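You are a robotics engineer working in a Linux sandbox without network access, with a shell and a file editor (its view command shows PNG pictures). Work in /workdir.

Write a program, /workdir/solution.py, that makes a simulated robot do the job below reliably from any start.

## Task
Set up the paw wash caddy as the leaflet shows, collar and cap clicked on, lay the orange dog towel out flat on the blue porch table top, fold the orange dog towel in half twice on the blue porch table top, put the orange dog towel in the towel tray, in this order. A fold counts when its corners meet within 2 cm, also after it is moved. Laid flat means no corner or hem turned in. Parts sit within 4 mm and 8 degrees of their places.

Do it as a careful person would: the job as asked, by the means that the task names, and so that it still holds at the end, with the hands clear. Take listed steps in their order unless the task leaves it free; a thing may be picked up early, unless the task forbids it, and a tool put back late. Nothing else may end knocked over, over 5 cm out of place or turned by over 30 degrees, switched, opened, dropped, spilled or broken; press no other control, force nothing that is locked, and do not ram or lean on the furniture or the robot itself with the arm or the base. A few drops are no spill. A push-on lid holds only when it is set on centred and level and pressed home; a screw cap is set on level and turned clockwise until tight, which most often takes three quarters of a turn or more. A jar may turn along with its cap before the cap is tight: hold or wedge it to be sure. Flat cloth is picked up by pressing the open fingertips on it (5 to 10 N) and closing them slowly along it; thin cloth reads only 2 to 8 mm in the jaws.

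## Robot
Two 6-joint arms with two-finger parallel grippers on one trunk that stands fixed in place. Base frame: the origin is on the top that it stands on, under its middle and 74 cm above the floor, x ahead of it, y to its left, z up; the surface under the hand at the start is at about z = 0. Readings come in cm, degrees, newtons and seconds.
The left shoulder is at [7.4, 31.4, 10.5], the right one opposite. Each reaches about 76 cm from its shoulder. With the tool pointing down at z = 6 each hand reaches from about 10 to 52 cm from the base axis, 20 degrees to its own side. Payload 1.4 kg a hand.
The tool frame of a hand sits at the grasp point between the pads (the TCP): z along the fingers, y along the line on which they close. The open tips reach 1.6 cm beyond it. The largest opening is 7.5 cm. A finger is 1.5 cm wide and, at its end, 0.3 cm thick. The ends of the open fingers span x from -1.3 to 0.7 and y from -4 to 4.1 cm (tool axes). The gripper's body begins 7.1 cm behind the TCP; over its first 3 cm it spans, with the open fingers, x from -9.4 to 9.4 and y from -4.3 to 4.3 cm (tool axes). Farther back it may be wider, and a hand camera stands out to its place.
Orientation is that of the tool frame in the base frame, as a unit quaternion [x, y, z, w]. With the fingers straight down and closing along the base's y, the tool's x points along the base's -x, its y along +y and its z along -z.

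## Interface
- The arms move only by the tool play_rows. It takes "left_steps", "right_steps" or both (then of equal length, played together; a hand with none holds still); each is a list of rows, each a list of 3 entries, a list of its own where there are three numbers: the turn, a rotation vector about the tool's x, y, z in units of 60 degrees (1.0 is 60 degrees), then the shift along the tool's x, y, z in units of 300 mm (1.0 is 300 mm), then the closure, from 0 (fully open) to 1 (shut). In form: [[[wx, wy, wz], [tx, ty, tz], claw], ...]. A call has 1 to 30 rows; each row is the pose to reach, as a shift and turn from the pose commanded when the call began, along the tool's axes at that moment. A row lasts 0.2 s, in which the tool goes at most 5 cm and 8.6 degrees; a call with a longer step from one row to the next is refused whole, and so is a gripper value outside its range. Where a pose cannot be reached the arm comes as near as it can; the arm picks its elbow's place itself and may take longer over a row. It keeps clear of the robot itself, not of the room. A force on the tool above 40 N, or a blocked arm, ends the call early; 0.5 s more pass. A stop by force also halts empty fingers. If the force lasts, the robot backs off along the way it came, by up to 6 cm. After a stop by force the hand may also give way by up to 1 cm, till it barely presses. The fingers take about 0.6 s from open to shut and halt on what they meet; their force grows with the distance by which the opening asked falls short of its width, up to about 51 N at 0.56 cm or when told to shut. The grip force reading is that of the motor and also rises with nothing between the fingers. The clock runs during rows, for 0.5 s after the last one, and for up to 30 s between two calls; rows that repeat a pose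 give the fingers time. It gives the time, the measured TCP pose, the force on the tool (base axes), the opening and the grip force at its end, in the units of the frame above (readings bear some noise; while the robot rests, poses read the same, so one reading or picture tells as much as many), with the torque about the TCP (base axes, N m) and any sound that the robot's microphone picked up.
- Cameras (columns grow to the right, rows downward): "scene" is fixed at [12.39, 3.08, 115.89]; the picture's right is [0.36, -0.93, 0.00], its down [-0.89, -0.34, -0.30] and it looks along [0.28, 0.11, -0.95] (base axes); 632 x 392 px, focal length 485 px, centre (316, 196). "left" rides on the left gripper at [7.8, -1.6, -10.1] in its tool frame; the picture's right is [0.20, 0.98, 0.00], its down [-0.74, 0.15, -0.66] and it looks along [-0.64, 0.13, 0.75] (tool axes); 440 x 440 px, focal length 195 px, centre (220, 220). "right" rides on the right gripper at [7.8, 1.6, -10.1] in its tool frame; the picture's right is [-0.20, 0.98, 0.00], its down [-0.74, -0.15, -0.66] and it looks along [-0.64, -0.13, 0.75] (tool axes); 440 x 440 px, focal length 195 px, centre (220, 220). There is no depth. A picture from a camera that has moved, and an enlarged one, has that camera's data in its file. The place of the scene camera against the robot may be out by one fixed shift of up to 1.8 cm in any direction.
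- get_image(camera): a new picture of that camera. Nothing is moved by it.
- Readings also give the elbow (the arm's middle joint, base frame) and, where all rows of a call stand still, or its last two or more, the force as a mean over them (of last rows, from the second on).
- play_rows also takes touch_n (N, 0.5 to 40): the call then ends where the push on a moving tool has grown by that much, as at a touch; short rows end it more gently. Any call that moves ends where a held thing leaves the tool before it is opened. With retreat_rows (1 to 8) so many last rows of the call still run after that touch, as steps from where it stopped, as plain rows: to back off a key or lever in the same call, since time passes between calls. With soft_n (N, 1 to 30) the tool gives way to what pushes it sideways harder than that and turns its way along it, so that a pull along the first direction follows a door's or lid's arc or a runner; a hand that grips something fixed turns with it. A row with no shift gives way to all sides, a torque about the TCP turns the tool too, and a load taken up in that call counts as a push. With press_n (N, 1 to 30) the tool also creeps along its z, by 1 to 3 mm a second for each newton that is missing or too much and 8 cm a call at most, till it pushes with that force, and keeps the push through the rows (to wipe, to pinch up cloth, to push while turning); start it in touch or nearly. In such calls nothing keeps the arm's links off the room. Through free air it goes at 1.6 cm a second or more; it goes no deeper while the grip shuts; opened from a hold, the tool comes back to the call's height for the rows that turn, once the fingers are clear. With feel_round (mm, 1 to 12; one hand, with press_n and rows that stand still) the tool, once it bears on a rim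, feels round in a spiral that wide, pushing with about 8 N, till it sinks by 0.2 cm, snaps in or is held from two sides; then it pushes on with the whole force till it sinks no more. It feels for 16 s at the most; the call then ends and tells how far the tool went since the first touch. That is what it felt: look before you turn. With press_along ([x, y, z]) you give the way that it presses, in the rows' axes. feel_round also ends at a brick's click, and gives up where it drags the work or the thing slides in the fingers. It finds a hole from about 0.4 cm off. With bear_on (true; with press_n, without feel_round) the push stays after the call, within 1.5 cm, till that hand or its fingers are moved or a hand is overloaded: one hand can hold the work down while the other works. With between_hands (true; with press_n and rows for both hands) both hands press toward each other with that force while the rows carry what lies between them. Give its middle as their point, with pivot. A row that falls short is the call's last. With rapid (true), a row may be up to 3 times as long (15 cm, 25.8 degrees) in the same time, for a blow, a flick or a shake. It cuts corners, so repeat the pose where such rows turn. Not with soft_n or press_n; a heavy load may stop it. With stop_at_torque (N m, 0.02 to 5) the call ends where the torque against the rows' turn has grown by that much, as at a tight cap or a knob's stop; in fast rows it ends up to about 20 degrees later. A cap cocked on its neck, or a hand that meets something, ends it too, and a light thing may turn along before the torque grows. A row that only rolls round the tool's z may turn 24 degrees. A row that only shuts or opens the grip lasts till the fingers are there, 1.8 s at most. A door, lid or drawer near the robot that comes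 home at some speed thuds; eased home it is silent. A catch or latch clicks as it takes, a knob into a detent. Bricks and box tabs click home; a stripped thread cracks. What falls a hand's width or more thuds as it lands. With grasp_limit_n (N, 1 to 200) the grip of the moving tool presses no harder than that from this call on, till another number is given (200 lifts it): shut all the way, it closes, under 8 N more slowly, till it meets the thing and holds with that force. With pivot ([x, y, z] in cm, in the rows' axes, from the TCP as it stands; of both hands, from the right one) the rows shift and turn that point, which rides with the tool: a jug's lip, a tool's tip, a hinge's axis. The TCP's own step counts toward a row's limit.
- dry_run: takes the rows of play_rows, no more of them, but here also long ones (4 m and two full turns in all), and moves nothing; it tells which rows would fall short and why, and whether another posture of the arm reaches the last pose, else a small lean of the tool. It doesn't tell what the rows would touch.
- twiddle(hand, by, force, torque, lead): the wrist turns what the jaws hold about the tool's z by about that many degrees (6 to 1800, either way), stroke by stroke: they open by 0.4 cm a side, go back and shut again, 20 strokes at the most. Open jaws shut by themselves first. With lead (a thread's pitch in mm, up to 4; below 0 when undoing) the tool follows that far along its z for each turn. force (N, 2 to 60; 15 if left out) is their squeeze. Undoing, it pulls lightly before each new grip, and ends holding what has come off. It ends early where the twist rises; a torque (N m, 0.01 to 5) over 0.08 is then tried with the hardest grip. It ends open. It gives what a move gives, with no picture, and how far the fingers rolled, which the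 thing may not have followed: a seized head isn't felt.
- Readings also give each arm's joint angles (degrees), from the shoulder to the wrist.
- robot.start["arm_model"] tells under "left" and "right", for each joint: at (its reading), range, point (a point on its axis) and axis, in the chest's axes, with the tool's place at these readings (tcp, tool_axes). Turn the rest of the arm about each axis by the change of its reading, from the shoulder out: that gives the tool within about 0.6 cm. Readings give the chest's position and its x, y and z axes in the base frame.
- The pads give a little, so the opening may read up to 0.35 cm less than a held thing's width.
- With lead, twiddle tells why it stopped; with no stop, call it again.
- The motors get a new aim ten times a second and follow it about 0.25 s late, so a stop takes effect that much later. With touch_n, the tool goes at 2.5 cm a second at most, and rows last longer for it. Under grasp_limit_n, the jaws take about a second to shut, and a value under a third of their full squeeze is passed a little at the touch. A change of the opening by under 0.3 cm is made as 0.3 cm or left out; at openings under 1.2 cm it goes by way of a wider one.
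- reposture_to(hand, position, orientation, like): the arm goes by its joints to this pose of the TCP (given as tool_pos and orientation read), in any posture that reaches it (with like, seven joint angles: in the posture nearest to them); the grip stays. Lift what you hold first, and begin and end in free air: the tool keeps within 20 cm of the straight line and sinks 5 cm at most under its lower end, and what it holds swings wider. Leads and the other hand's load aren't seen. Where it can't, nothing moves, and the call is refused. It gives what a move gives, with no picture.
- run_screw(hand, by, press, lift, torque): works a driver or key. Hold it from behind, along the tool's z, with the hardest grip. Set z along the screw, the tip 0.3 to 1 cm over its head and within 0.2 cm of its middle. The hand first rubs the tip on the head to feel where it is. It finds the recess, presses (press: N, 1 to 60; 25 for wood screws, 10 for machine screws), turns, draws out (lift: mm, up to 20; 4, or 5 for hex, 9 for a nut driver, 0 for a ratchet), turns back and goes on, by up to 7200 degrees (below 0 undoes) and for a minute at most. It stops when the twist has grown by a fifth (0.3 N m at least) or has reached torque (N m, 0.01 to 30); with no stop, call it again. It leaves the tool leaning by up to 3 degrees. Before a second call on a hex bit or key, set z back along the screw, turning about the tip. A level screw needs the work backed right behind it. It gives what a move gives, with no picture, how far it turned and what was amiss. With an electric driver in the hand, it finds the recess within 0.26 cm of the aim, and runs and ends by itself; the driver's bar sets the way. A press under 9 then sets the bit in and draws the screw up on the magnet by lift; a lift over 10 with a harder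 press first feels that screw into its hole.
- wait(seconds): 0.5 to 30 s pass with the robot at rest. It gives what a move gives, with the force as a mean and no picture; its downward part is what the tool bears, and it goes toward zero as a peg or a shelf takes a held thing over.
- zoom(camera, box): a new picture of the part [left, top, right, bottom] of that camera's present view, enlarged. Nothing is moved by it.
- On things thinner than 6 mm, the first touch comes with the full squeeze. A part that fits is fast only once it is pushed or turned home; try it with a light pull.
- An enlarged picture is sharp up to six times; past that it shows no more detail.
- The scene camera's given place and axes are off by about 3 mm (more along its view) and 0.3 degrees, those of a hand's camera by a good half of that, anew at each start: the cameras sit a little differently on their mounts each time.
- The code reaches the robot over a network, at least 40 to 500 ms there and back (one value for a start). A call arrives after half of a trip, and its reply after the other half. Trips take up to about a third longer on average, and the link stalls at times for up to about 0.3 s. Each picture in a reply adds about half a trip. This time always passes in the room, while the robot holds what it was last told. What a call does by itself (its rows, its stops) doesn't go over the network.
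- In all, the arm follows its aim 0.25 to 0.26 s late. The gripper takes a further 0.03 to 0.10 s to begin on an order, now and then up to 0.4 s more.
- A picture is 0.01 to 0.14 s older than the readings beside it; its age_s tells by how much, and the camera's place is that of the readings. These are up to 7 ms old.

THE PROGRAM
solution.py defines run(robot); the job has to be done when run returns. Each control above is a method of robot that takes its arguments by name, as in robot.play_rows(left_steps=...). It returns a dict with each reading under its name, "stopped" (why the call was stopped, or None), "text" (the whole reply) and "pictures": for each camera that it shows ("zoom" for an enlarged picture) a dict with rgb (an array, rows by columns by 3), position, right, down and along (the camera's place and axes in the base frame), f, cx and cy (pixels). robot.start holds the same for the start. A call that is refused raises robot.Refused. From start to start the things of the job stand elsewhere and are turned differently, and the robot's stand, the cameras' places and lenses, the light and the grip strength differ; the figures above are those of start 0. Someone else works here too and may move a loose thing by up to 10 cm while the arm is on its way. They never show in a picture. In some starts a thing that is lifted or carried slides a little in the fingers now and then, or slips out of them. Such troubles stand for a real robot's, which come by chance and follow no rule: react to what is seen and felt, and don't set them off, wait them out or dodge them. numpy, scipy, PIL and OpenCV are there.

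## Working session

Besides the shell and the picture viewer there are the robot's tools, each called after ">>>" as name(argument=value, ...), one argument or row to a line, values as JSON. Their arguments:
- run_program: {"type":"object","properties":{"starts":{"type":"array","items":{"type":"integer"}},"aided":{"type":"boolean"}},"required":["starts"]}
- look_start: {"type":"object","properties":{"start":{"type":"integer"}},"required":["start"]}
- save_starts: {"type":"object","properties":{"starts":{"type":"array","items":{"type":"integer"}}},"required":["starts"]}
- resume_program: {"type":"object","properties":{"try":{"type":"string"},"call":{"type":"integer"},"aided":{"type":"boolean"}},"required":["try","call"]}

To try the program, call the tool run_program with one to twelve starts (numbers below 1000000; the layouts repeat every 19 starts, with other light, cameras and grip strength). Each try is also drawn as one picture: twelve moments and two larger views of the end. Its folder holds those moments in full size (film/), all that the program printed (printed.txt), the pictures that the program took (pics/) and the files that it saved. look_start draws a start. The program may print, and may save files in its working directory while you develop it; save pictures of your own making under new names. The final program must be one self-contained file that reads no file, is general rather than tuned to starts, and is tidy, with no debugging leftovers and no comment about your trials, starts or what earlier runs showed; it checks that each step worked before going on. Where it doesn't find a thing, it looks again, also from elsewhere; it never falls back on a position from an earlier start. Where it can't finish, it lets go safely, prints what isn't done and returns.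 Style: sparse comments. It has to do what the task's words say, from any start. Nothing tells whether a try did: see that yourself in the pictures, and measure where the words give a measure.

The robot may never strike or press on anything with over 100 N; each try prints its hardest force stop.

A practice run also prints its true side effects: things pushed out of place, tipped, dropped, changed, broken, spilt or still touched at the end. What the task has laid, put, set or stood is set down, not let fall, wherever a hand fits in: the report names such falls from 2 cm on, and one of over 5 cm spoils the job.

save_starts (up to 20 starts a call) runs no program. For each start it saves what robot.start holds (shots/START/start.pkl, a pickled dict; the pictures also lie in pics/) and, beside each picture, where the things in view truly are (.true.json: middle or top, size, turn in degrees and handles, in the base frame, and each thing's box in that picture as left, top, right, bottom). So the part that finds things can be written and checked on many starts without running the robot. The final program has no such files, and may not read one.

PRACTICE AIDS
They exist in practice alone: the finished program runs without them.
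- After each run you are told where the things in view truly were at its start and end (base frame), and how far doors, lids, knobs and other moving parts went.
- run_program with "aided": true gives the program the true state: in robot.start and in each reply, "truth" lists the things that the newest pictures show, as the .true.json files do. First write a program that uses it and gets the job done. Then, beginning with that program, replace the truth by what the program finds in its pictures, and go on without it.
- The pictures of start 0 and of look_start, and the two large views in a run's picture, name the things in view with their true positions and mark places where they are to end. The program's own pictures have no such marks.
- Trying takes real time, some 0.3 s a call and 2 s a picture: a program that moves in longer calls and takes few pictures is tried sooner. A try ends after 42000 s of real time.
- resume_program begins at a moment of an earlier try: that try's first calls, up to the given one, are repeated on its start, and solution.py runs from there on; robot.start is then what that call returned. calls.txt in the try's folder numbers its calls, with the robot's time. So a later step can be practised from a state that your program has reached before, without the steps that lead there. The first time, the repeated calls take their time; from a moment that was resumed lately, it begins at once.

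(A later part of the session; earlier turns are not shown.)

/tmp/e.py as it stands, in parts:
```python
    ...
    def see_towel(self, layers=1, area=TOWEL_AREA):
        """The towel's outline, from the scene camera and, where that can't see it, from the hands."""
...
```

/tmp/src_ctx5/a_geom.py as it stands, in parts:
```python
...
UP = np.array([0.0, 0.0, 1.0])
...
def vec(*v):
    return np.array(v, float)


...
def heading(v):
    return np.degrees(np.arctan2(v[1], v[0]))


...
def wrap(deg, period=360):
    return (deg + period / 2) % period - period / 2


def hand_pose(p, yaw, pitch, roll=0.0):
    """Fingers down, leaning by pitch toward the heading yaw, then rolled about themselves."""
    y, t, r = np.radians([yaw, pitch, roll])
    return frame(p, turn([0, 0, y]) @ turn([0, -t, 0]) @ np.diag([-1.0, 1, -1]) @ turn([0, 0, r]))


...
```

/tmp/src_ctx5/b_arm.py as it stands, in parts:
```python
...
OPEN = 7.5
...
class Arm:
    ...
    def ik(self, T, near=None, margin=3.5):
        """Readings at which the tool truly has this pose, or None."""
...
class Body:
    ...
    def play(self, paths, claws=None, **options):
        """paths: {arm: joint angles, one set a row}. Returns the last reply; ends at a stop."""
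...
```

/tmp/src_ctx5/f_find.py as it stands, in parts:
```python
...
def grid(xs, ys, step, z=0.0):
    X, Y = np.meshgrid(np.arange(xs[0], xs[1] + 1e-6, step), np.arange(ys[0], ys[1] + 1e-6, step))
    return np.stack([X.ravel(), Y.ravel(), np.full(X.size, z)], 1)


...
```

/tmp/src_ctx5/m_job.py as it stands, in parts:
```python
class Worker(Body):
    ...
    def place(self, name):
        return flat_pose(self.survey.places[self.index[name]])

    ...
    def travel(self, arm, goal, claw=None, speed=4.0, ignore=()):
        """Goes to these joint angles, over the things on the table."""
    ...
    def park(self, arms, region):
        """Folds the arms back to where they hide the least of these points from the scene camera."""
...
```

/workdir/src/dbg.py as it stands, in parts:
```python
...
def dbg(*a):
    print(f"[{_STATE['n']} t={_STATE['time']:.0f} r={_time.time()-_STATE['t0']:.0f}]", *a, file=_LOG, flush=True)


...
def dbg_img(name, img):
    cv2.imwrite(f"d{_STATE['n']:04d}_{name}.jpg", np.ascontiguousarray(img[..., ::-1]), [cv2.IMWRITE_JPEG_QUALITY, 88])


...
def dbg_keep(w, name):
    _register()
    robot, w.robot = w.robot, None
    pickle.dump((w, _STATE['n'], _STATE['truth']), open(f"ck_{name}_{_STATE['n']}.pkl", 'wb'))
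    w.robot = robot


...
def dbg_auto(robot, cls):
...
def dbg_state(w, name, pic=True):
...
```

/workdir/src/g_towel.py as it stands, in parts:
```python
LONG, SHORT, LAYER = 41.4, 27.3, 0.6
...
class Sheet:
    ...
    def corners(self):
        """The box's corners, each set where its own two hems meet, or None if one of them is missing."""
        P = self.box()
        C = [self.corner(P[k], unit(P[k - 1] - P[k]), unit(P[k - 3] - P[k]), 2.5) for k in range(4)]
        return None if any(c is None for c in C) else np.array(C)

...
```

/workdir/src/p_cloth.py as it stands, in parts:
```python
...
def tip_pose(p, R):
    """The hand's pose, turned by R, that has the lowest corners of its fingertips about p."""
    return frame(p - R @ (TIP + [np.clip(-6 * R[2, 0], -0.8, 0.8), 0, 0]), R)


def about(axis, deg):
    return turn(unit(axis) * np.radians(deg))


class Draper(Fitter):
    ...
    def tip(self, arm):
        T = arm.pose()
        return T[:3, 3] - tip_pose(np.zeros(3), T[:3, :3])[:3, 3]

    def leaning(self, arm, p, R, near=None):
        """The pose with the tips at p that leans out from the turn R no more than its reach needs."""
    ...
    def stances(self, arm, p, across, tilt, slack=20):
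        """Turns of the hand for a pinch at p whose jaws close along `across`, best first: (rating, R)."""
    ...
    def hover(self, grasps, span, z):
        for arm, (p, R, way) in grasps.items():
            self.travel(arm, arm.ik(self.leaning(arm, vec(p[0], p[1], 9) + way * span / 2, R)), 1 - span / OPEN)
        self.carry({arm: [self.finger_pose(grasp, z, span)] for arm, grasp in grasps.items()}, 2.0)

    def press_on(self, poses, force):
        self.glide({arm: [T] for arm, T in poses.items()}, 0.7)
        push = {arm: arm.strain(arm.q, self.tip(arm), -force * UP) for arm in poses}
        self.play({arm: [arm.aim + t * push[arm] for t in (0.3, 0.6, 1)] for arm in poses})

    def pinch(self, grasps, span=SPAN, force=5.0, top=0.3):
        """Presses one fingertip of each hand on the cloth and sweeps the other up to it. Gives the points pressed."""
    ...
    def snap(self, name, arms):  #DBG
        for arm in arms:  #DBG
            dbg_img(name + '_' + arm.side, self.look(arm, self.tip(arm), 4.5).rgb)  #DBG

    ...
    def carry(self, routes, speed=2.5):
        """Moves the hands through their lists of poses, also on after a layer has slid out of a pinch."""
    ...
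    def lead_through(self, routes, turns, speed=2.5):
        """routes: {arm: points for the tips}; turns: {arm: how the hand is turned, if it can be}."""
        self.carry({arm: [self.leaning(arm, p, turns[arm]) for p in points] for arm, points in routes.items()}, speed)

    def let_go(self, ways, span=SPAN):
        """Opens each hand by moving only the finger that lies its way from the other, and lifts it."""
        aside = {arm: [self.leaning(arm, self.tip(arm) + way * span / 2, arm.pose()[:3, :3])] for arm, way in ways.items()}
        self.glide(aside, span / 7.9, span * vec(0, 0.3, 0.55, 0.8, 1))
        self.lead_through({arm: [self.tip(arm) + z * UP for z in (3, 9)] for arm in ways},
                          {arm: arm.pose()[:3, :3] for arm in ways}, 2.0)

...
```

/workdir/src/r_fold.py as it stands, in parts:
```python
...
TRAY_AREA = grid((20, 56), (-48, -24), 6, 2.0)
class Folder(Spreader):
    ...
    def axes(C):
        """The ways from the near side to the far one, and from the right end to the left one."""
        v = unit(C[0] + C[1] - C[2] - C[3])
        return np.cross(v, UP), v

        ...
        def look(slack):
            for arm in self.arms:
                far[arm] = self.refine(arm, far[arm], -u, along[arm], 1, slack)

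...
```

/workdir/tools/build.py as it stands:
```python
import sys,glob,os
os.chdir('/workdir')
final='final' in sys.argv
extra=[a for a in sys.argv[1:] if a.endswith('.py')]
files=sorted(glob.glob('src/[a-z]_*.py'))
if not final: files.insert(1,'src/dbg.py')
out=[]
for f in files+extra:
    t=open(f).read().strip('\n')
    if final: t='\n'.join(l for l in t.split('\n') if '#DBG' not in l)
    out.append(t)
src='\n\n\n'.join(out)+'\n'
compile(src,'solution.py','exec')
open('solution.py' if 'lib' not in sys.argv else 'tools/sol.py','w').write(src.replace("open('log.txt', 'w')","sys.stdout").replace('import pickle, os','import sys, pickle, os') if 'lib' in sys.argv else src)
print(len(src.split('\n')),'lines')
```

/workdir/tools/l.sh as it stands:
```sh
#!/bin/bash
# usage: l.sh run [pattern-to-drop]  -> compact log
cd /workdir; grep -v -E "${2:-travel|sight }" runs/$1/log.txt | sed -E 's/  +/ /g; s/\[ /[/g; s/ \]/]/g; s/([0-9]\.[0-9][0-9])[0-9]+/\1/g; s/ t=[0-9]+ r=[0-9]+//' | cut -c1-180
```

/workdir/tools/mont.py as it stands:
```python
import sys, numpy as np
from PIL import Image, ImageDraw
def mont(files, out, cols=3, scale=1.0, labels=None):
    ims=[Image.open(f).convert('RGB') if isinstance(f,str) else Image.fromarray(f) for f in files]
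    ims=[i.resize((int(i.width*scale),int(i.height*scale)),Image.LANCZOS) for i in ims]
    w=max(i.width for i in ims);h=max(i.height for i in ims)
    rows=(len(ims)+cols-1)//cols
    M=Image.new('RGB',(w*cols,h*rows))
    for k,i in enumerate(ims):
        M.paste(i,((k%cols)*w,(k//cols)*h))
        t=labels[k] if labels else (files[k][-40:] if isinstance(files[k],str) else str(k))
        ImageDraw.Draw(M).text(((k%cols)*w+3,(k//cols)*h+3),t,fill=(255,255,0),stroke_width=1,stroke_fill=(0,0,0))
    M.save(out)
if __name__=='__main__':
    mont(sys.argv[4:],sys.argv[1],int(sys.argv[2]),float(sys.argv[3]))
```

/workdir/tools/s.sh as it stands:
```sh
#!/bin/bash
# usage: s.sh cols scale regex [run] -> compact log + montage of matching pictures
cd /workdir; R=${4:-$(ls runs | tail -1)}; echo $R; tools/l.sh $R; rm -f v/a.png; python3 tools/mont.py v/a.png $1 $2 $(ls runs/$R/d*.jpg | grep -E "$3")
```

View /workdir/v/a.png

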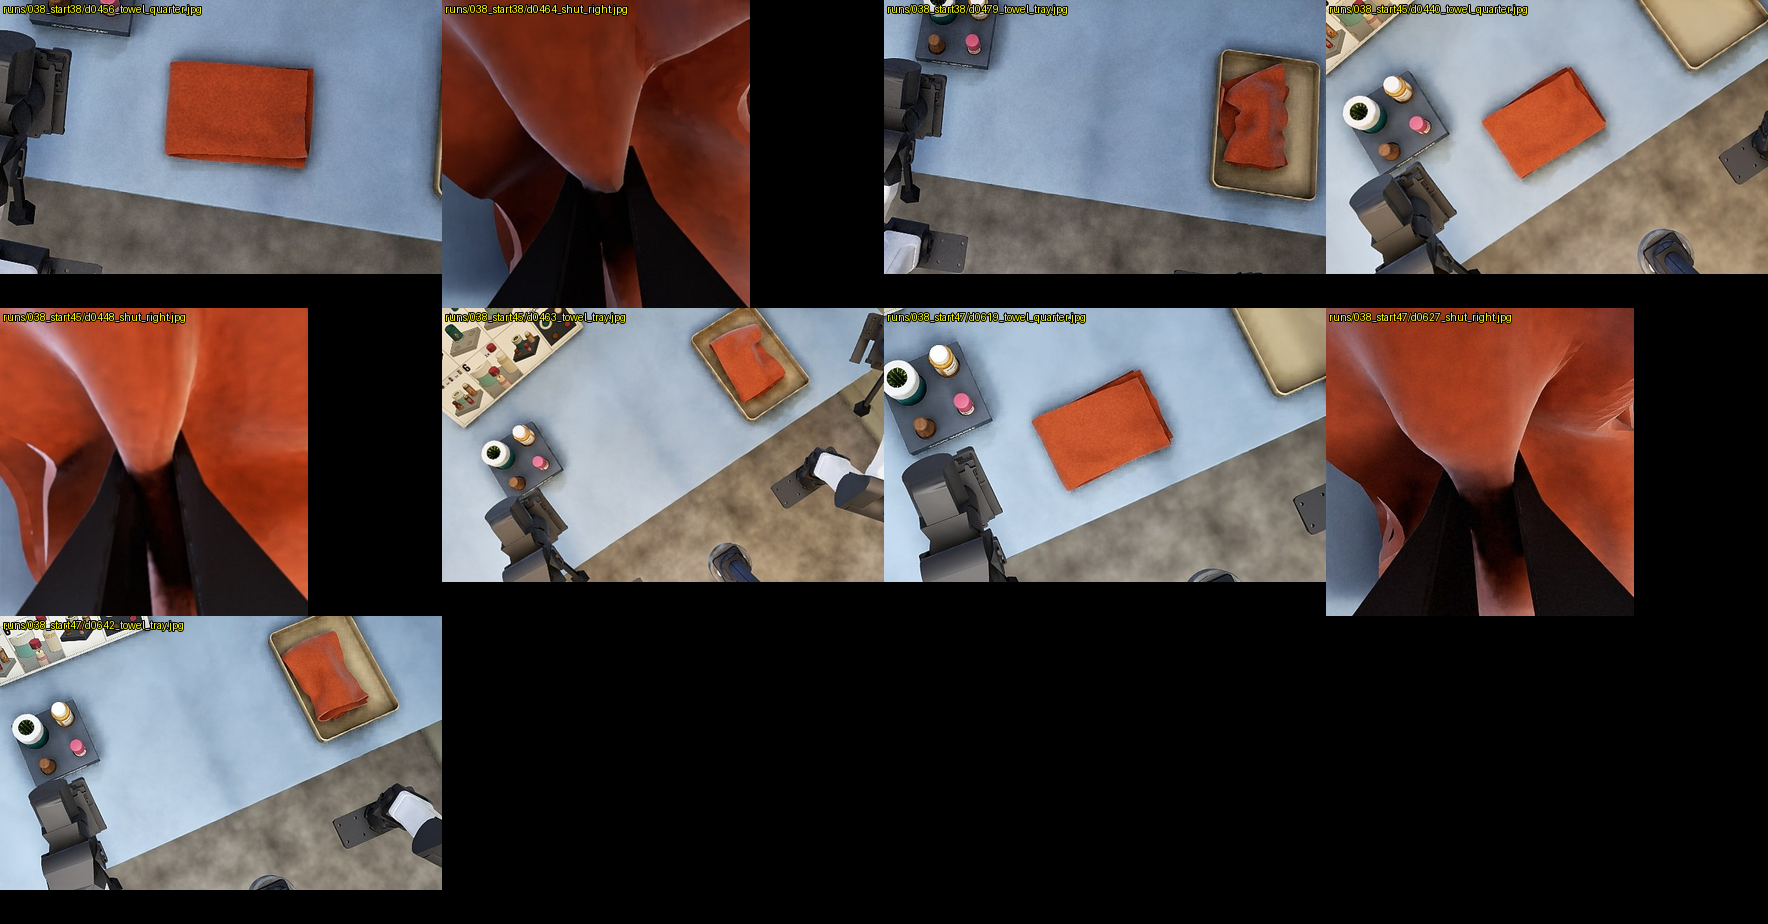

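```bash
cd /workdir && for s in 38 45 47; do echo == $s; tools/l.sh 038_start$s | sed -n '/TOWEL half/,/TOWEL quarter/p' | grep -E "corner|placed|\] shut|pressed|TOWEL (drag|down)" ; done; F=""; for s in 38 45; do F="$F $(ls runs/038_start$s/d*shut_left* | tail -1) $(ls runs/038_start$s/d*corner_left* | tail -1) $(ls runs/038_start$s/d*down_left* | tail -1)"; done; F="$F $(ls runs/038_start47/d049*shut_left* runs/038_start47/d049[3-9]*corner_left* runs/038_start47/d049*down_left*) $(ls runs/038_start47/d060[5-9]*shut_left* runs/038_start47/d060[8-9]*corner_left* runs/038_start47/d061*down_left*)";  python3 tools/mont.py v/a.png 6 0.62 $F
```

```text
== 38
[436] corner left [39.13 20.42] [0.16 -0.13] tip [34.4 19.42 5.92]
[439] pressed [-0.19 0.2 1.35 8.6]
[440] shut [-0.32 0.65 0.54 0.65 32.6]
[444] corner None [43.35 -3.91] [-0.62 -1.17] tip None
[444] TOWEL drag [[37.3, 35.4, 3.9], [36.7, 35.7, 3.7], [41.2, -4.6, 0.3], [39.9, -5.4, 1.8]] top 4.3
[446] corner left [42.72 -5.08] [-0.24 -0.65] tip [35.56 8.47 14.6]
[448] placed [0.05 -0.2 -0.42]
[449] TOWEL down [[41.1, -5.3, 3.2], [40.4, -4.5, 3.6], [41.1, -5.1, 0.3], [40.0, -6.0, 1.1]] top 4.7
== 45
[420] corner left [39.83 20.65] [-0.18 0.07] tip [34.61 19.9 6.23]
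[423] pressed [-0.27 0.07 1.56 11.8]
[424] shut [0.33 0.54 0.66 0.49 41.5]
[428] corner None [41.31 -4.03] [-0.07 -0.9] tip None
[428] TOWEL drag [[40.6, 36.2, 1.7], [40.4, 35.7, 2.3], [40.6, -5.6, 1.2], [41.1, -4.9, 0.5]] top 3.3
[430] corner left [41.24 -4.93] [-0.58 -0.32] tip [35.37 9.24 14.86]
[432] placed [0.06 -0.26 -0.47]
[433] TOWEL down [[38.7, -3.6, 4.5], [39.6, -4.9, 2.6], [40.6, -5.7, 1.3], [41.1, -5.0, 0.6]] top 4.5
== 47
[484] corner left [42.44 19.] [0.91 -0.27] tip [37.29 18.25 6.05]
[487] pressed [-0.14 0.03 1.35 10.8]
[488] shut [0.77 0.13 0.76 0.37 34.4]
[492] corner None [43.58 -4.11] [-0.11 -0.76] tip None
[492] TOWEL drag [[42.4, 32.7, 3.4], [42.2, 35.6, 2.7], [42.8, -4.5, 0.5], [41.7, -5.3, 1.4]] top 3.4
[494] corner left [43.47 -4.87] [-0.51 -0.4] tip [38.61 9.73 14.59]
[496] placed [0.01 -0.01 -0.27]
[497] TOWEL down [[40.2, -5.1, 1.8], [39.5, -3.9, 2.9], [42.9, -4.6, 0.6], [41.8, -5.4, 1.6]] top 4.3
[599] corner left [39.54 20.25] [0.72 -0.03] tip [34.64 19.31 6.25]
[602] pressed [-0.16 0.11 1.26 8.3]
[603] shut [0.12 0.59 0.51 0.58 27.8]
[607] corner None [41.76 -3.99] [-0.15 -0.85] tip None
[607] TOWEL drag [[41.2, -4.2, 0.4], [40.6, -5.3, 1.2], [39.2, 35.5, 2.8], [38.2, 36.2, 2.3]] top 3.9
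[609] corner left [41.61 -4.84] [-0.29 -0.15] tip [35.66 9.13 14.78]
[611] placed [0.12 -0.27 -0.46]
[612] TOWEL down [[41.2, -4.2, 0.3], [40.6, -5.4, 1.1], [39.1, -4.0, 3.0], [38.5, -2.4, 3.5]] top 4.4
```

View /workdir/v/a.png

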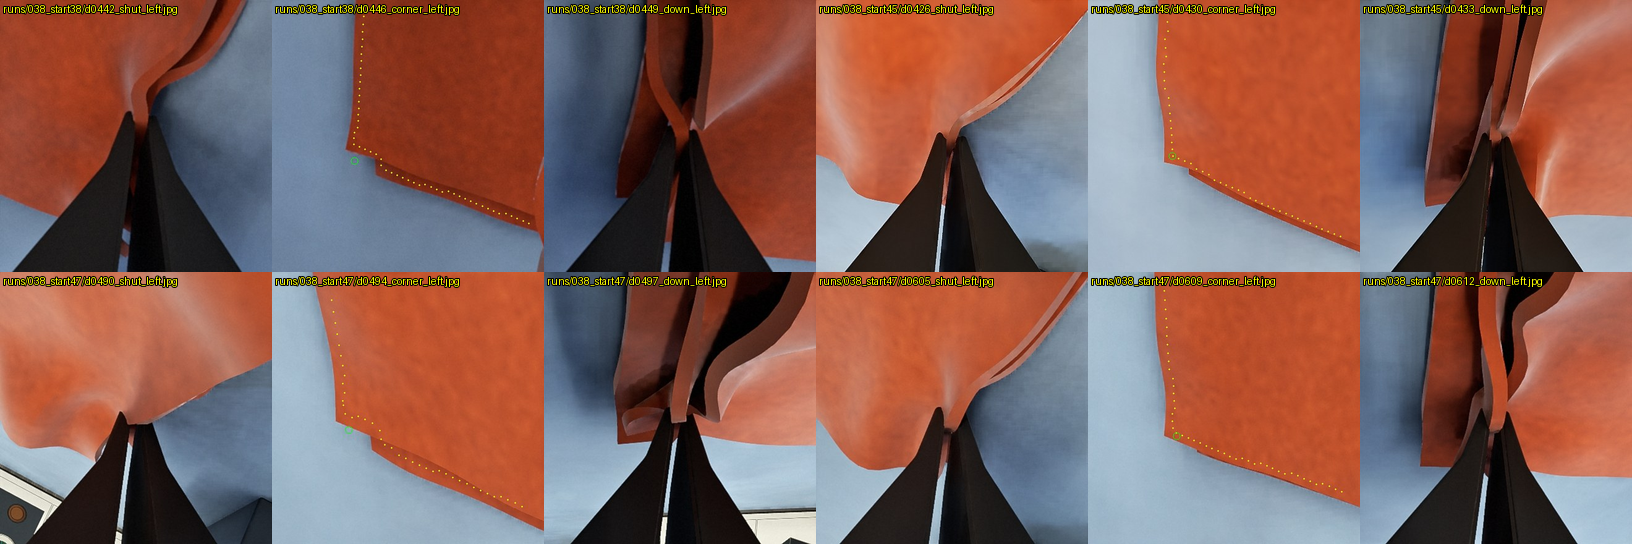

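```bash
cd /workdir
cat > /tmp/exp.py <<'EOF'
P=dict(side2=0.5,scoop4=(3.8,20,5.2),off=0,hang=16,lay=[(11.4,12),(9,9.3),(4.5,6),(1.2,3.2)])
class X(Folder):
    def side(self,name):
        arm=self.right
        dbg_img('side_'+name, self.look(self.left, self.tip(arm) + grid((-11, 11), (-11, 11), 11) - [0, 0, self.tip(arm)[2] / 2], 3).rgb[::-1, ::-1])
    def stow(self, C):
        arm = self.right
        u, v = self.axes(C)
        depth, tilt, span = P['scoop4']
        edge = (C[0] + C[3]) / 2 + P['off'] * v
        R = [R for _, R in self.stances(arm, edge, -u, tilt, 0) if R[:, 0] @ v < 0][0]
        p = edge + depth * u
        self.travel(self.left, self.left.ik(hand_pose(vec(30, 26, 7), -70, 45)), 0.0)
        self.hover({arm: (p, R, -u)}, span, 4)
        self.pinch({arm: (p, R, -u)}, span, 4.0, 1.3)
        self.snap('shut', [arm]); self.side('shut')
        dbg_state(self, 'shut', False)
        tray = self.place('tray')
        w = tray[:3, 0] * np.sign(tray[0, 0])
        swing = wrap(heading(w) - heading(v))
        far = about(UP, swing) @ u
        goal = tray[:3, 3] * [1, 1, 0] + P['off'] * w - (SHORT / 4 - depth) * far
        high = P['hang'] * UP
        self.lead_through({arm: [p + 4 * UP + u, p + high + 6 * u]}, {arm: R}, 1.5)
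        self.side('hang'); dbg_state(self, 'hang', True); dbg('opening', arm.opening)
        a, b = p + 6 * u, goal + 8 * far
        self.carry({arm: [self.leaning(arm, a + t * (b - a) + high, about(UP, t * swing) @ R) for t in (0.25, 0.5, 0.75, 1)]}, 2.0)
        R = about(UP, swing) @ R
        self.travel(self.left, self.left.ik(hand_pose(vec(22, -8, 9), -60, 45)), 0.0)
        for d, h in P['lay']:
            self.lead_through({arm: [goal + d * far + h * UP]}, {arm: R}, 1.2)
            self.side('lay'); dbg_state(self, 'lay', False)
        self.lead_through({arm: [goal + 2.0 * UP]}, {arm: R}, 1.0)
        self.side('down'); dbg_state(self, 'down', False)
        self.let_go({arm: -far}, 4.5)
def run(robot):
    w=dbg_auto(robot,X)
    C=w.see_towel(4).corners()
    w.stow(C)
    w.park(w.arms,TRAY_AREA); dbg_state(w,'tray'); dbg_keep(w,'tray')
EOF
python3 tools/build.py /tmp/exp.py
```

```text
2450 lines
```

>>> resume_program(
  try="038_start38",
  call=456,
  aided=true,
)

```text
start 38: the program ran to its end; ended at 725 s after 32 calls; force stops 0; side effects: none; picture: runs/039_start38/film.png
truly, at the start (base frame, cm): paw washer middle [33.2, 16.3, 4.1], turned -171.0 degrees; paw soap middle [40.1, 14.3, 5.0], turned -91.0 degrees; paw balm stick middle [25.1, 26.0, 3.8], turned -87.0 degrees; mud brush middle [35.9, 61.5, 3.5], turned -83.0 degrees; bristle liner middle [35.2, 34.5, 4.5], turned 108.0 degrees; splash collar middle [41.6, 52.7, 1.4], turned 80.0 degrees; balm cap middle [37.3, 44.9, 1.1], turned -124.0 degrees; orange dog towel middle [43.2, -6.3, 2.2], its own corners [[46.9, -9.4, 0.3], [55.0, -4.7, 0.3], [47.7, -6.1, 3.4], [32.2, -20.8, 0.3]], 28% lying open; blue porch table top top [57.5, 0.0, 0.0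], turned -180.0 degrees; tray top [40.0, -35.0, 0.4], turned -90.0 degrees; towel tray middle [40.0, -35.0, 1.5], turned -90.0 degrees; paw wash caddy middle [50.0, 29.5, 1.5], turned -90.0 degrees
truly, at the end (base frame, cm): paw washer middle [53.4, 32.8, 4.6], turned -139.0 degrees; paw soap middle [54.4, 25.3, 5.5], turned -73.0 degrees; paw balm stick middle [46.4, 25.0, 4.3], turned -94.0 degrees; mud brush middle [45.7, 32.6, 4.0], turned -125.0 degrees; bristle liner middle [53.5, 32.8, 5.4], turned 103.0 degrees; splash collar middle [53.4, 32.8, 8.9], turned 53.0 degrees; balm cap middle [46.4, 25.0, 7.5], turned -156.0 degrees; orange dog towel middle [40.2, -36.0, 2.4], its own corners [[35.9, -38.6, 0.6], [35.0, -42.2, 0.7], [40.9, -35.2, 0.7], [36.4, -37.9, 0.8]], 23% lying open; blue porch table top top [57.5, 0.0, 0.0], turned -180.0 degrees; tray top [40.0, -35.0, 0.4], turned -90.0 degrees; towel tray middle [40.0, -35.0, 1.5], turned -90.0 degrees; paw wash caddy middle [50.3, 29.5, 1.5], turned -89.0 degrees
```

```bash
cd /workdir; tools/s.sh 5 0.7 'side|shut_r|towel_'
```

```text
039_start38
[456] resumed 038_start38/ck_quarter_456.pkl 0.0
[459] towel [[41.9, -6.0, 1.7], [41.3, -5.1, 2.3], [41.2, -5.0, 0.3], [40.2, -5.9, 1.0]] open 0.27 top 4.4
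[464] pressed [-0.38 0.01 1.78 10.1]
[465] shut [-0.6 -0.4 1.16 0.85 44.]
[466] grip 0.85
[468] TOWEL shut [[41.5, -5.6, 1.6], [41.0, -4.6, 2.2], [40.8, -4.7, 0.3], [39.8, -5.7, 1.0]] top 4.8
[471] TOWEL hang [[36.1, 0.3, 1.6], [39.0, 0.3, 2.9], [36.9, 0.7, 0.3], [35.1, 0.3, 2.3]] top 17.7
[471] opening 0.82
[475] TOWEL lay [[36.4, -40.4, 0.7], [37.9, -42.5, 1.0], [40.7, -36.9, 0.7], [36.6, -39.6, 0.7]] top 14.2
[477] TOWEL lay [[36.6, -40.5, 0.7], [38.0, -42.4, 1.1], [40.7, -36.8, 0.7], [36.7, -39.6, 0.8]] top 11.6
[479] TOWEL lay [[36.5, -39.9, 0.7], [37.8, -42.6, 0.7], [40.8, -36.6, 0.7], [36.7, -39.1, 1.0]] top 8.3
[481] TOWEL lay [[36.1, -39.1, 0.6], [36.1, -42.3, 0.6], [41.0, -36.2, 0.7], [36.5, -38.4, 0.8]] top 5.7
[483] TOWEL down [[36.1, -38.9, 0.6], [35.3, -42.3, 0.7], [41.0, -35.6, 0.6], [36.5, -38.1, 0.7]] top 5.5
[488] TOWEL tray [[35.9, -38.6, 0.6], [35.0, -42.2, 0.7], [40.9, -35.2, 0.7], [36.4, -37.9, 0.8]] top 4.8
[488] A-B [0.9 3.6] D-C [-4.5 -2.7] B-C [-5.9 -7.] A-D [-0.5 -0.7] max 9.15
```

View /workdir/v/a.png

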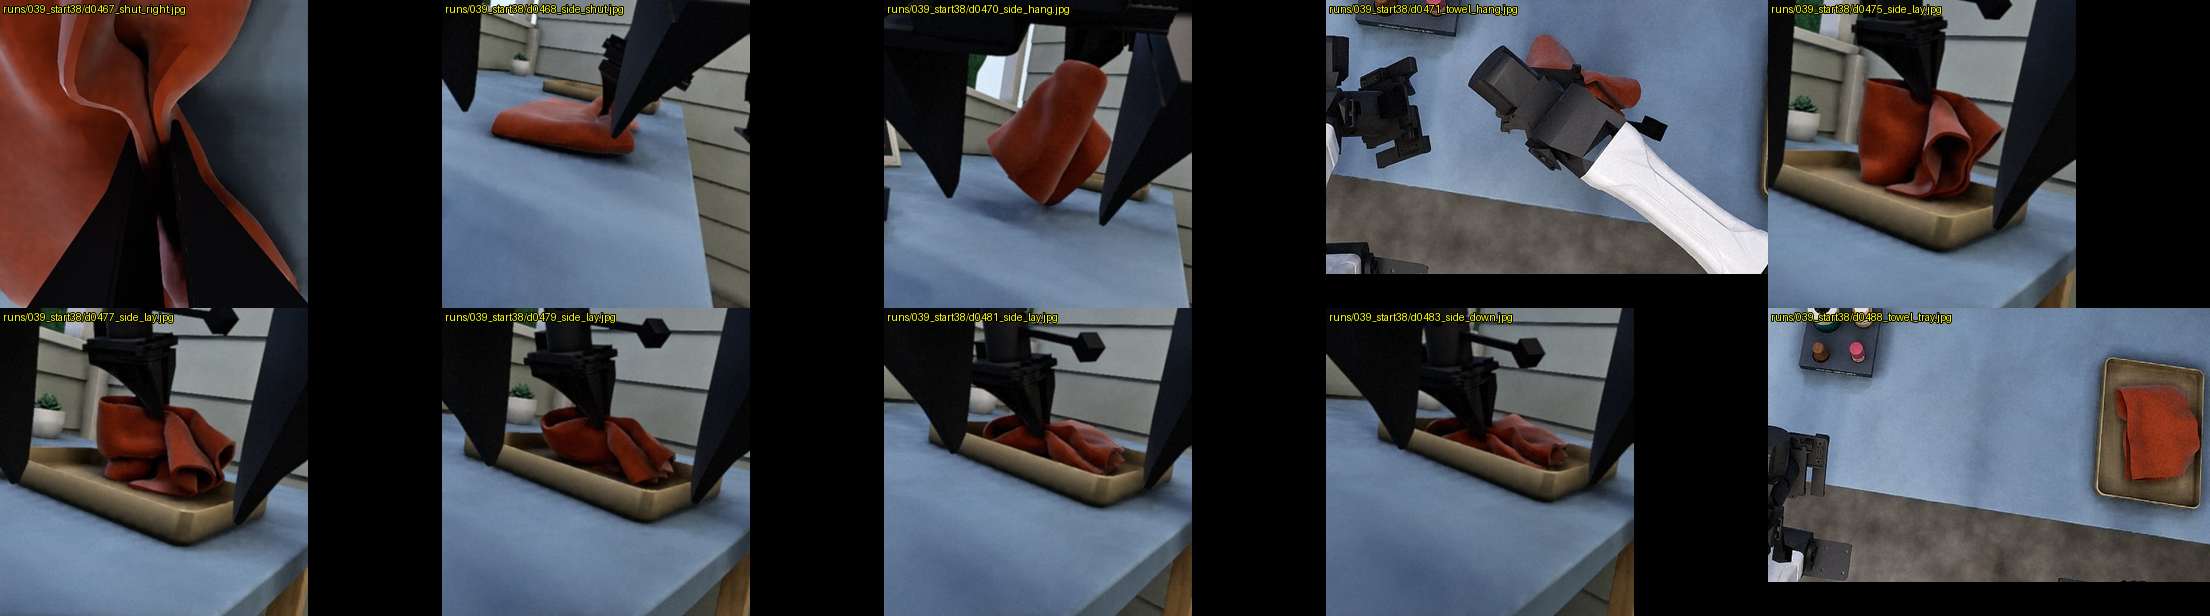

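```bash
cd /workdir; cat > /tmp/exp.py <<'EOF'
P=dict(side2=0.5,mode='crease',scoop4=(6.2,13,7.4),a3=3.0,b3=0.5,f3=9,hang=21,lay=[(19,18),(14,12.5),(8,7.5),(3,4.2)])
class X(Folder):
    def side(self,name):
        arm=self.right
        dbg_img('side_'+name, self.look(self.left, self.tip(arm) + grid((-11, 11), (-11, 11), 11) - [0, 0, self.tip(arm)[2] / 2], 3).rgb[::-1, ::-1])
    def stow(self, C):
        arm = self.right
        u, v = self.axes(C)
        self.travel(self.left, self.left.ik(hand_pose(vec(22, 24, 9), -55, 45)), 0.0)
        if P['mode']=='crease':
            depth, tilt, span = P['scoop4']
            edge = C[3] + P['a3'] * v
            R = [R for _, R in self.stances(arm, edge+3*u, -u, tilt, 0) if R[:, 0] @ v < 0][0]
            p = edge + depth * u
            self.hover({arm: (p, R, -u)}, span, 4)
            self.pinch({arm: (p, R, -u)}, span, 4.0, 1.3)
            lateral=depth-SHORT/4
        else:
            span=7.4
            p = (C[2] + C[3]) / 2 + P['a3'] * v + P['b3'] * u
            R = [R for _, R in self.stances(arm, p, u, 0, 0) if R[:, 0] @ v < 0][0]
            self.hover({arm: (p + span / 2 * u, R, -u)}, span, 4)
            self.press_on({arm: tip_pose(p + 1.7 * UP, R)}, P['f3'])
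            widths = np.r_[np.linspace(span, 0, 9)[1:], 0, 0]
            self.play({arm: [arm.aim] * 4}, {arm: 1 - widths[:4] / OPEN})
            self.snap('shut', [arm])
            self.play({arm: [arm.aim] * 6}, {arm: 1 - widths[4:] / OPEN})
            dbg('shut', self.tip(arm) - p, arm.opening, arm.force[2])
            self.play({arm: [arm.q + t * (arm.aim - arm.q) for t in (0.5, 0, 0)]})
            lateral=P['b3']
        self.snap('shut', [arm])
        dbg_state(self, 'shut', False)
        tray = self.place('tray')
        w = tray[:3, 0] * np.sign(tray[0, 0])
        swing = wrap(heading(w) - heading(v))
        far = about(UP, swing) @ u
        goal = tray[:3, 3] * [1, 1, 0] + (P['a3']-LONG/4) * w + lateral * far
        high = P['hang'] * UP
        self.lead_through({arm: [p + 4 * UP + v, p + high + 6 * v]}, {arm: R}, 1.5)
        self.side('hang'); dbg_state(self, 'hang', False); dbg('opening', arm.opening)
        a, b = p + 6 * v, goal + 17 * w
        self.carry({arm: [self.leaning(arm, a + t * (b - a) + high, about(UP, t * swing) @ R) for t in (0.25, 0.5, 0.75, 1)]}, 2.0)
        R = about(UP, swing) @ R
        self.travel(self.left, self.left.ik(hand_pose(vec(34, -2, 9), -65, 45)), 0.0)
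        for d, h in P['lay']:
            self.lead_through({arm: [goal + d * w + h * UP]}, {arm: R}, 1.2)
            self.side('lay'); dbg_state(self, 'lay', False)
        self.lead_through({arm: [goal + 2.0 * UP]}, {arm: R}, 1.0)
        self.side('down'); dbg_state(self, 'down', False)
        if P['mode']=='crease':
            self.let_go({arm: -far}, 6)
        else:
            self.press_on({arm: tip_pose(goal + 2.1 * UP, R)}, 4)
            widths = np.r_[np.linspace(1.5, span, 8), span]
            self.play({arm: [arm.aim] * len(widths)}, {arm: 1 - widths / OPEN})
            self.lead_through({arm: [self.tip(arm) + z * UP for z in (3, 9)]}, {arm: R}, 1.5)
def run(robot):
    w=dbg_auto(robot,X)
    C=w.see_towel(4).corners()
    w.stow(C)
    w.park(w.arms,TRAY_AREA); dbg_state(w,'tray')
EOF
python3 tools/build.py /tmp/exp.py
```

```text
2471 lines
```

>>> resume_program(
  try="038_start38",
  call=456,
  aided=true,
)

```text
start 38: the program crashed; ended at 681 s after 4 calls; force stops 0; side effects: none; picture: runs/040_start38/film.png
truly, at the start (base frame, cm): paw washer middle [33.2, 16.3, 4.1], turned -171.0 degrees; paw soap middle [40.1, 14.3, 5.0], turned -91.0 degrees; paw balm stick middle [25.1, 26.0, 3.8], turned -87.0 degrees; mud brush middle [35.9, 61.5, 3.5], turned -83.0 degrees; bristle liner middle [35.2, 34.5, 4.5], turned 108.0 degrees; splash collar middle [41.6, 52.7, 1.4], turned 80.0 degrees; balm cap middle [37.3, 44.9, 1.1], turned -124.0 degrees; orange dog towel middle [43.2, -6.3, 2.2], its own corners [[46.9, -9.4, 0.3], [55.0, -4.7, 0.3], [47.7, -6.1, 3.4], [32.2, -20.8, 0.3]], 28% lying open; blue porch table top top [57.5, 0.0, 0.0], turned -180.0 degrees; tray top [40.0, -35.0, 0.4], turned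 -90.0 degrees; towel tray middle [40.0, -35.0, 1.5], turned -90.0 degrees; paw wash caddy middle [50.0, 29.5, 1.5], turned -90.0 degrees
truly, at the end (base frame, cm): paw washer middle [53.4, 32.8, 4.6], turned -139.0 degrees; paw soap middle [54.4, 25.3, 5.5], turned -73.0 degrees; paw balm stick middle [46.4, 25.0, 4.3], turned -94.0 degrees; mud brush middle [45.7, 32.6, 4.0], turned -125.0 degrees; bristle liner middle [53.5, 32.8, 5.4], turned 103.0 degrees; splash collar middle [53.4, 32.8, 8.9], turned 53.0 degrees; balm cap middle [46.4, 25.0, 7.5], turned -156.0 degrees; orange dog towel middle [34.0, 3.8, 1.2], its own corners [[41.9, -6.0, 1.7], [41.3, -5.1, 2.3], [41.2, -5.0, 0.3], [40.2, -5.9, 1.0]], 27% lying open; blue porch table top top [57.5, 0.0, 0.0], turned -180.0 degrees; tray top [40.0, -35.0, 0.4], turned -90.0 degrees; towel tray middle [40.0, -35.0, 1.5], turned -90.0 degrees; paw wash caddy middle [50.3, 29.5, 1.5], turned -89.0 degrees
Traceback (most recent call last):
  File "solution.py", line 2469, in run
    w.stow(C)
    ~~~~~~^^^
  File "solution.py", line 2418, in stow
    self.travel(self.left, self.left.ik(hand_pose(vec(22, 24, 9), -55, 45)), 0.0)
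    ~~~~~~~~~~~^^^^^^^^^^^^^^^^^^^^^^^^^^^^^^^^^^^^^^^^^^^^^^^^^^^^^^^^^^^^^^^^^^
  File "solution.py", line 1292, in travel
    raise Failed(f"the {arm.side} hand was stopped on its way: {reply['stopped']}")
<run_path>.Failed: the left hand was stopped on its way: out of reach
```

```bash
cd /workdir; tools/s.sh 5 0.6 'side|shut_r|towel_'
```

```text
040_start38
[456] resumed 038_start38/ck_quarter_456.pkl 0.0
[459] towel [[41.9, -6.0, 1.7], [41.3, -5.1, 2.3], [41.2, -5.0, 0.3], [40.2, -5.9, 1.0]] open 0.27 top 4.4
[460] reply play_rows None {'left hand out of reach, approached as far as the arm can': "row 12 (row 12: the arm would meet the robot's body; short by 0.4 cm and 2.0 degrees)"}Traceback (most recent call last):
  File "/workdir/tools/mont.py", line 15, in <module>
    mont(sys.argv[4:],sys.argv[1],int(sys.argv[2]),float(sys.argv[3]))
    ~~~~^^^^^^^^^^^^^^^^^^^^^^^^^^^^^^^^^^^^^^^^^^^^^^^^^^^^^^^^^^^^^^
  File "/workdir/tools/mont.py", line 6, in mont
    w=max(i.width for i in ims);h=max(i.height for i in ims)
ValueError: max() iterable argument is empty
```

View /workdir/v/a.png

```text
The path /workdir/v/a.png does not exist. Please provide a valid path.
```

```bash
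cd /workdir && sed -i 's/vec(22, 24, 9), -55, 45/vec(28, 24, 8), -60, 45/' /tmp/exp.py && python3 tools/build.py /tmp/exp.py
```

```text
2471 lines
```

>>> resume_program(
  try="038_start38",
  call=456,
  aided=true,
)

```text
start 38: the program ran to its end; ended at 723 s after 30 calls; force stops 0; side effects: none; picture: runs/041_start38/film.png
truly, at the start (base frame, cm): paw washer middle [33.2, 16.3, 4.1], turned -171.0 degrees; paw soap middle [40.1, 14.3, 5.0], turned -91.0 degrees; paw balm stick middle [25.1, 26.0, 3.8], turned -87.0 degrees; mud brush middle [35.9, 61.5, 3.5], turned -83.0 degrees; bristle liner middle [35.2, 34.5, 4.5], turned 108.0 degrees; splash collar middle [41.6, 52.7, 1.4], turned 80.0 degrees; balm cap middle [37.3, 44.9, 1.1], turned -124.0 degrees; orange dog towel middle [43.2, -6.3, 2.2], its own corners [[46.9, -9.4, 0.3], [55.0, -4.7, 0.3], [47.7, -6.1, 3.4], [32.2, -20.8, 0.3]], 28% lying open; blue porch table top top [57.5, 0.0, 0.0], turned -180.0 degrees; tray top [40.0, -35.0, 0.4], turned -90.0 degrees; towel tray middle [40.0, -35.0, 1.5], turned -90.0 degrees; paw wash caddy middle [50.0, 29.5, 1.5], turned -90.0 degrees
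truly, at the end (base frame, cm): paw washer middle [53.4, 32.8, 4.6], turned -139.0 degrees; paw soap middle [54.4, 25.3, 5.5], turned -73.0 degrees; paw balm stick middle [46.4, 25.0, 4.3], turned -94.0 degrees; mud brush middle [45.7, 32.6, 4.0], turned -125.0 degrees; bristle liner middle [53.5, 32.8, 5.4], turned 103.0 degrees; splash collar middle [53.4, 32.8, 8.9], turned 53.0 degrees; balm cap middle [46.4, 25.0, 7.5], turned -156.0 degrees; orange dog towel middle [39.8, -35.1, 1.6], its own corners [[31.2, -43.4, 1.6], [31.9, -43.7, 2.6], [33.0, -42.9, 0.7], [31.2, -41.8, 1.2]], 26% lying open; blue porch table top top [57.5, 0.0, 0.0], turned -180.0 degrees; tray top [40.0, -35.0, 0.4], turned -90.0 degrees; paw wash caddy middle [50.3, 29.5, 1.5], turned -89.0 degrees; towel tray middle [40.0, -35.0, 1.5], turned -90.0 degrees
```

```bash
cd /workdir; tools/s.sh 5 0.6 'side|shut_r|towel_'
```

```text
041_start38
[456] resumed 038_start38/ck_quarter_456.pkl 0.0
[459] towel [[41.9, -6.0, 1.7], [41.3, -5.1, 2.3], [41.2, -5.0, 0.3], [40.2, -5.9, 1.0]] open 0.27 top 4.4
[464] pressed [-0.23 -0.16 1.6 7.7]
[465] shut [-0.47 -0.14 1.3 1.16 50.5]
[466] grip 1.16
[467] TOWEL shut [[41.9, -6.0, 1.4], [41.7, -4.9, 2.2], [41.0, -5.2, 0.3], [40.0, -6.0, 0.9]] top 5.6
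[469] TOWEL hang [[33.7, 2.6, 10.8], [34.5, 3.8, 12.1], [30.7, 2.9, 9.5], [33.0, 2.4, 11.7]] top 24.6
[469] opening 1.16
[473] TOWEL lay [[54.4, -35.6, 7.4], [55.6, -36.8, 8.9], [54.6, -31.8, 6.5], [53.7, -34.1, 8.4]] top 22.4
[475] TOWEL lay [[46.8, -35.4, 2.3], [48.2, -36.8, 3.5], [47.1, -33.1, 1.1], [46.4, -34.6, 3.2]] top 16.5
[477] TOWEL lay [[39.4, -40.8, 1.1], [40.3, -41.3, 1.9], [41.1, -40.4, 0.7], [39.3, -39.2, 1.1]] top 11.4
[479] TOWEL lay [[33.3, -42.3, 1.7], [34.1, -42.7, 2.6], [35.2, -42.2, 0.7], [33.5, -40.8, 1.2]] top 8.4
[481] TOWEL down [[31.1, -43.0, 1.7], [31.8, -43.3, 2.6], [32.9, -42.6, 0.7], [31.2, -41.4, 1.3]] top 6.4
[486] TOWEL tray [[31.2, -43.4, 1.6], [31.9, -43.7, 2.6], [33.0, -42.9, 0.7], [31.2, -41.8, 1.2]] top 4.0
[486] A-B [-0.7 0.3] D-C [-1.8 1.1] B-C [-1.1 -0.8] A-D [0. -1.6] max 2.11
```

View /workdir/v/a.png

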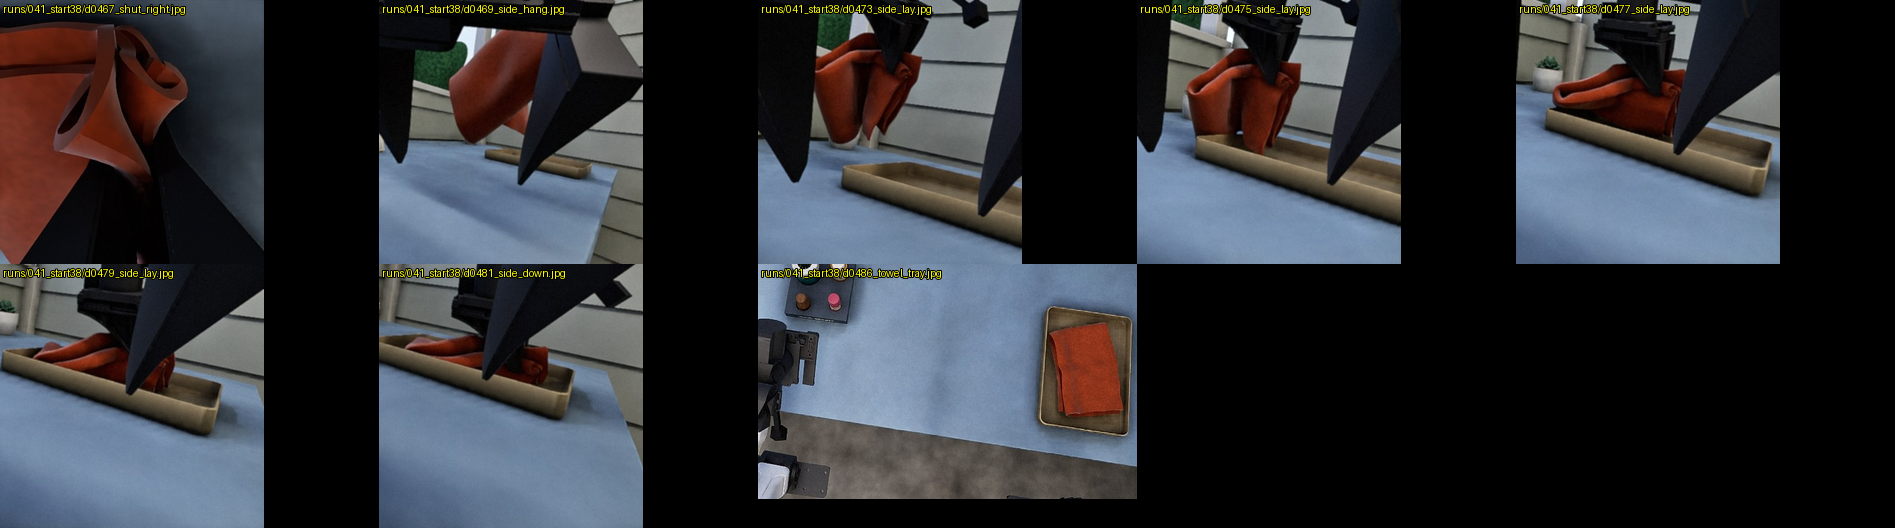

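```bash
cd /workdir; sed -i "s/mode='crease'/mode='pleat'/; s/a3=3.0,b3=0.5/a3=3.5,b3=1.5/" /tmp/exp.py && python3 tools/build.py /tmp/exp.py
```

```text
2471 lines
```

>>> resume_program(
  try="038_start38",
  call=456,
  aided=true,
)

```text
start 38: the program ran to its end; ended at 730 s after 35 calls; force stops 0; side effects: none; picture: runs/042_start38/film.png
truly, at the start (base frame, cm): paw washer middle [33.2, 16.3, 4.1], turned -171.0 degrees; paw soap middle [40.1, 14.3, 5.0], turned -91.0 degrees; paw balm stick middle [25.1, 26.0, 3.8], turned -87.0 degrees; mud brush middle [35.9, 61.5, 3.5], turned -83.0 degrees; bristle liner middle [35.2, 34.5, 4.5], turned 108.0 degrees; splash collar middle [41.6, 52.7, 1.4], turned 80.0 degrees; balm cap middle [37.3, 44.9, 1.1], turned -124.0 degrees; orange dog towel middle [43.2, -6.3, 2.2], its own corners [[46.9, -9.4, 0.3], [55.0, -4.7, 0.3], [47.7, -6.1, 3.4], [32.2, -20.8, 0.3]], 28% lying open; blue porch table top top [57.5, 0.0, 0.0], turned -180.0 degrees; tray top [40.0, -35.0, 0.4], turned -90.0 degrees; towel tray middle [40.0, -35.0, 1.5], turned -90.0 degrees; paw wash caddy middle [50.0, 29.5, 1.5], turned -90.0 degrees
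truly, at the end (base frame, cm): paw washer middle [53.4, 32.8, 4.6], turned -139.0 degrees; paw soap middle [54.4, 25.3, 5.5], turned -73.0 degrees; paw balm stick middle [46.4, 25.0, 4.3], turned -94.0 degrees; mud brush middle [45.7, 32.6, 4.0], turned -125.0 degrees; bristle liner middle [53.5, 32.8, 5.4], turned 103.0 degrees; splash collar middle [53.4, 32.8, 8.9], turned 53.0 degrees; balm cap middle [46.4, 25.0, 7.5], turned -156.0 degrees; orange dog towel middle [39.2, -34.9, 1.7], its own corners [[29.0, -40.7, 2.1], [29.7, -41.1, 2.9], [29.7, -41.0, 0.7], [29.6, -39.8, 1.3]], 26% lying open; blue porch table top top [57.5, 0.0, 0.0], turned -180.0 degrees; tray top [40.0, -35.0, 0.4], turned -90.0 degrees; paw wash caddy middle [50.3, 29.5, 1.5], turned -89.0 degrees; towel tray middle [40.0, -35.0, 1.5], turned -90.0 degrees
```

```bash
cd /workdir; tools/s.sh 5 0.6 'side|shut_r|towel_'
```

```text
042_start38
[456] resumed 038_start38/ck_quarter_456.pkl 0.0
[459] towel [[41.9, -6.0, 1.7], [41.3, -5.1, 2.3], [41.2, -5.0, 0.3], [40.2, -5.9, 1.0]] open 0.27 top 4.4
[465] reply play_rows stopped in row 4 (right hand): the held thing left the tool; the commanded pose is now the measured one {'stopped in row 4 (right hand)': 'the held thing left
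[467] shut [-0.11 -0.18 1.5] 1.53 4.0
[469] TOWEL shut [[39.1, -5.7, 0.9], [39.1, -4.8, 1.6], [39.2, -5.0, 0.3], [38.1, -5.9, 0.8]] top 4.9
[472] TOWEL hang [[37.7, 1.5, 18.3], [37.8, 2.2, 19.3], [37.1, 2.9, 15.7], [37.0, 1.7, 18.0]] top 24.5
[472] opening 1.5
[476] TOWEL lay [[51.1, -38.6, 14.0], [51.7, -39.0, 15.1], [52.3, -38.0, 11.8], [51.2, -37.9, 13.9]] top 21.2
[478] TOWEL lay [[45.4, -38.6, 9.3], [46.3, -39.0, 10.2], [46.3, -37.9, 6.8], [45.6, -37.8, 9.1]] top 15.4
[480] TOWEL lay [[38.3, -38.5, 5.2], [39.4, -38.9, 5.9], [38.4, -37.0, 2.5], [38.4, -37.8, 5.0]] top 10.2
[482] TOWEL lay [[32.5, -38.5, 2.5], [33.6, -38.9, 3.1], [32.5, -38.1, 0.7], [32.6, -37.8, 2.3]] top 7.4
[484] TOWEL down [[30.3, -39.0, 1.6], [31.3, -39.2, 2.3], [30.7, -39.5, 0.7], [30.6, -38.5, 1.2]] top 5.6
[491] TOWEL tray [[29.0, -40.7, 2.1], [29.7, -41.1, 2.9], [29.7, -41.0, 0.7], [29.6, -39.8, 1.3]] top 3.9
[491] A-B [-0.7 0.4] D-C [-0.1 1.2] B-C [0. -0.1] A-D [-0.6 -0.9] max 1.3
```

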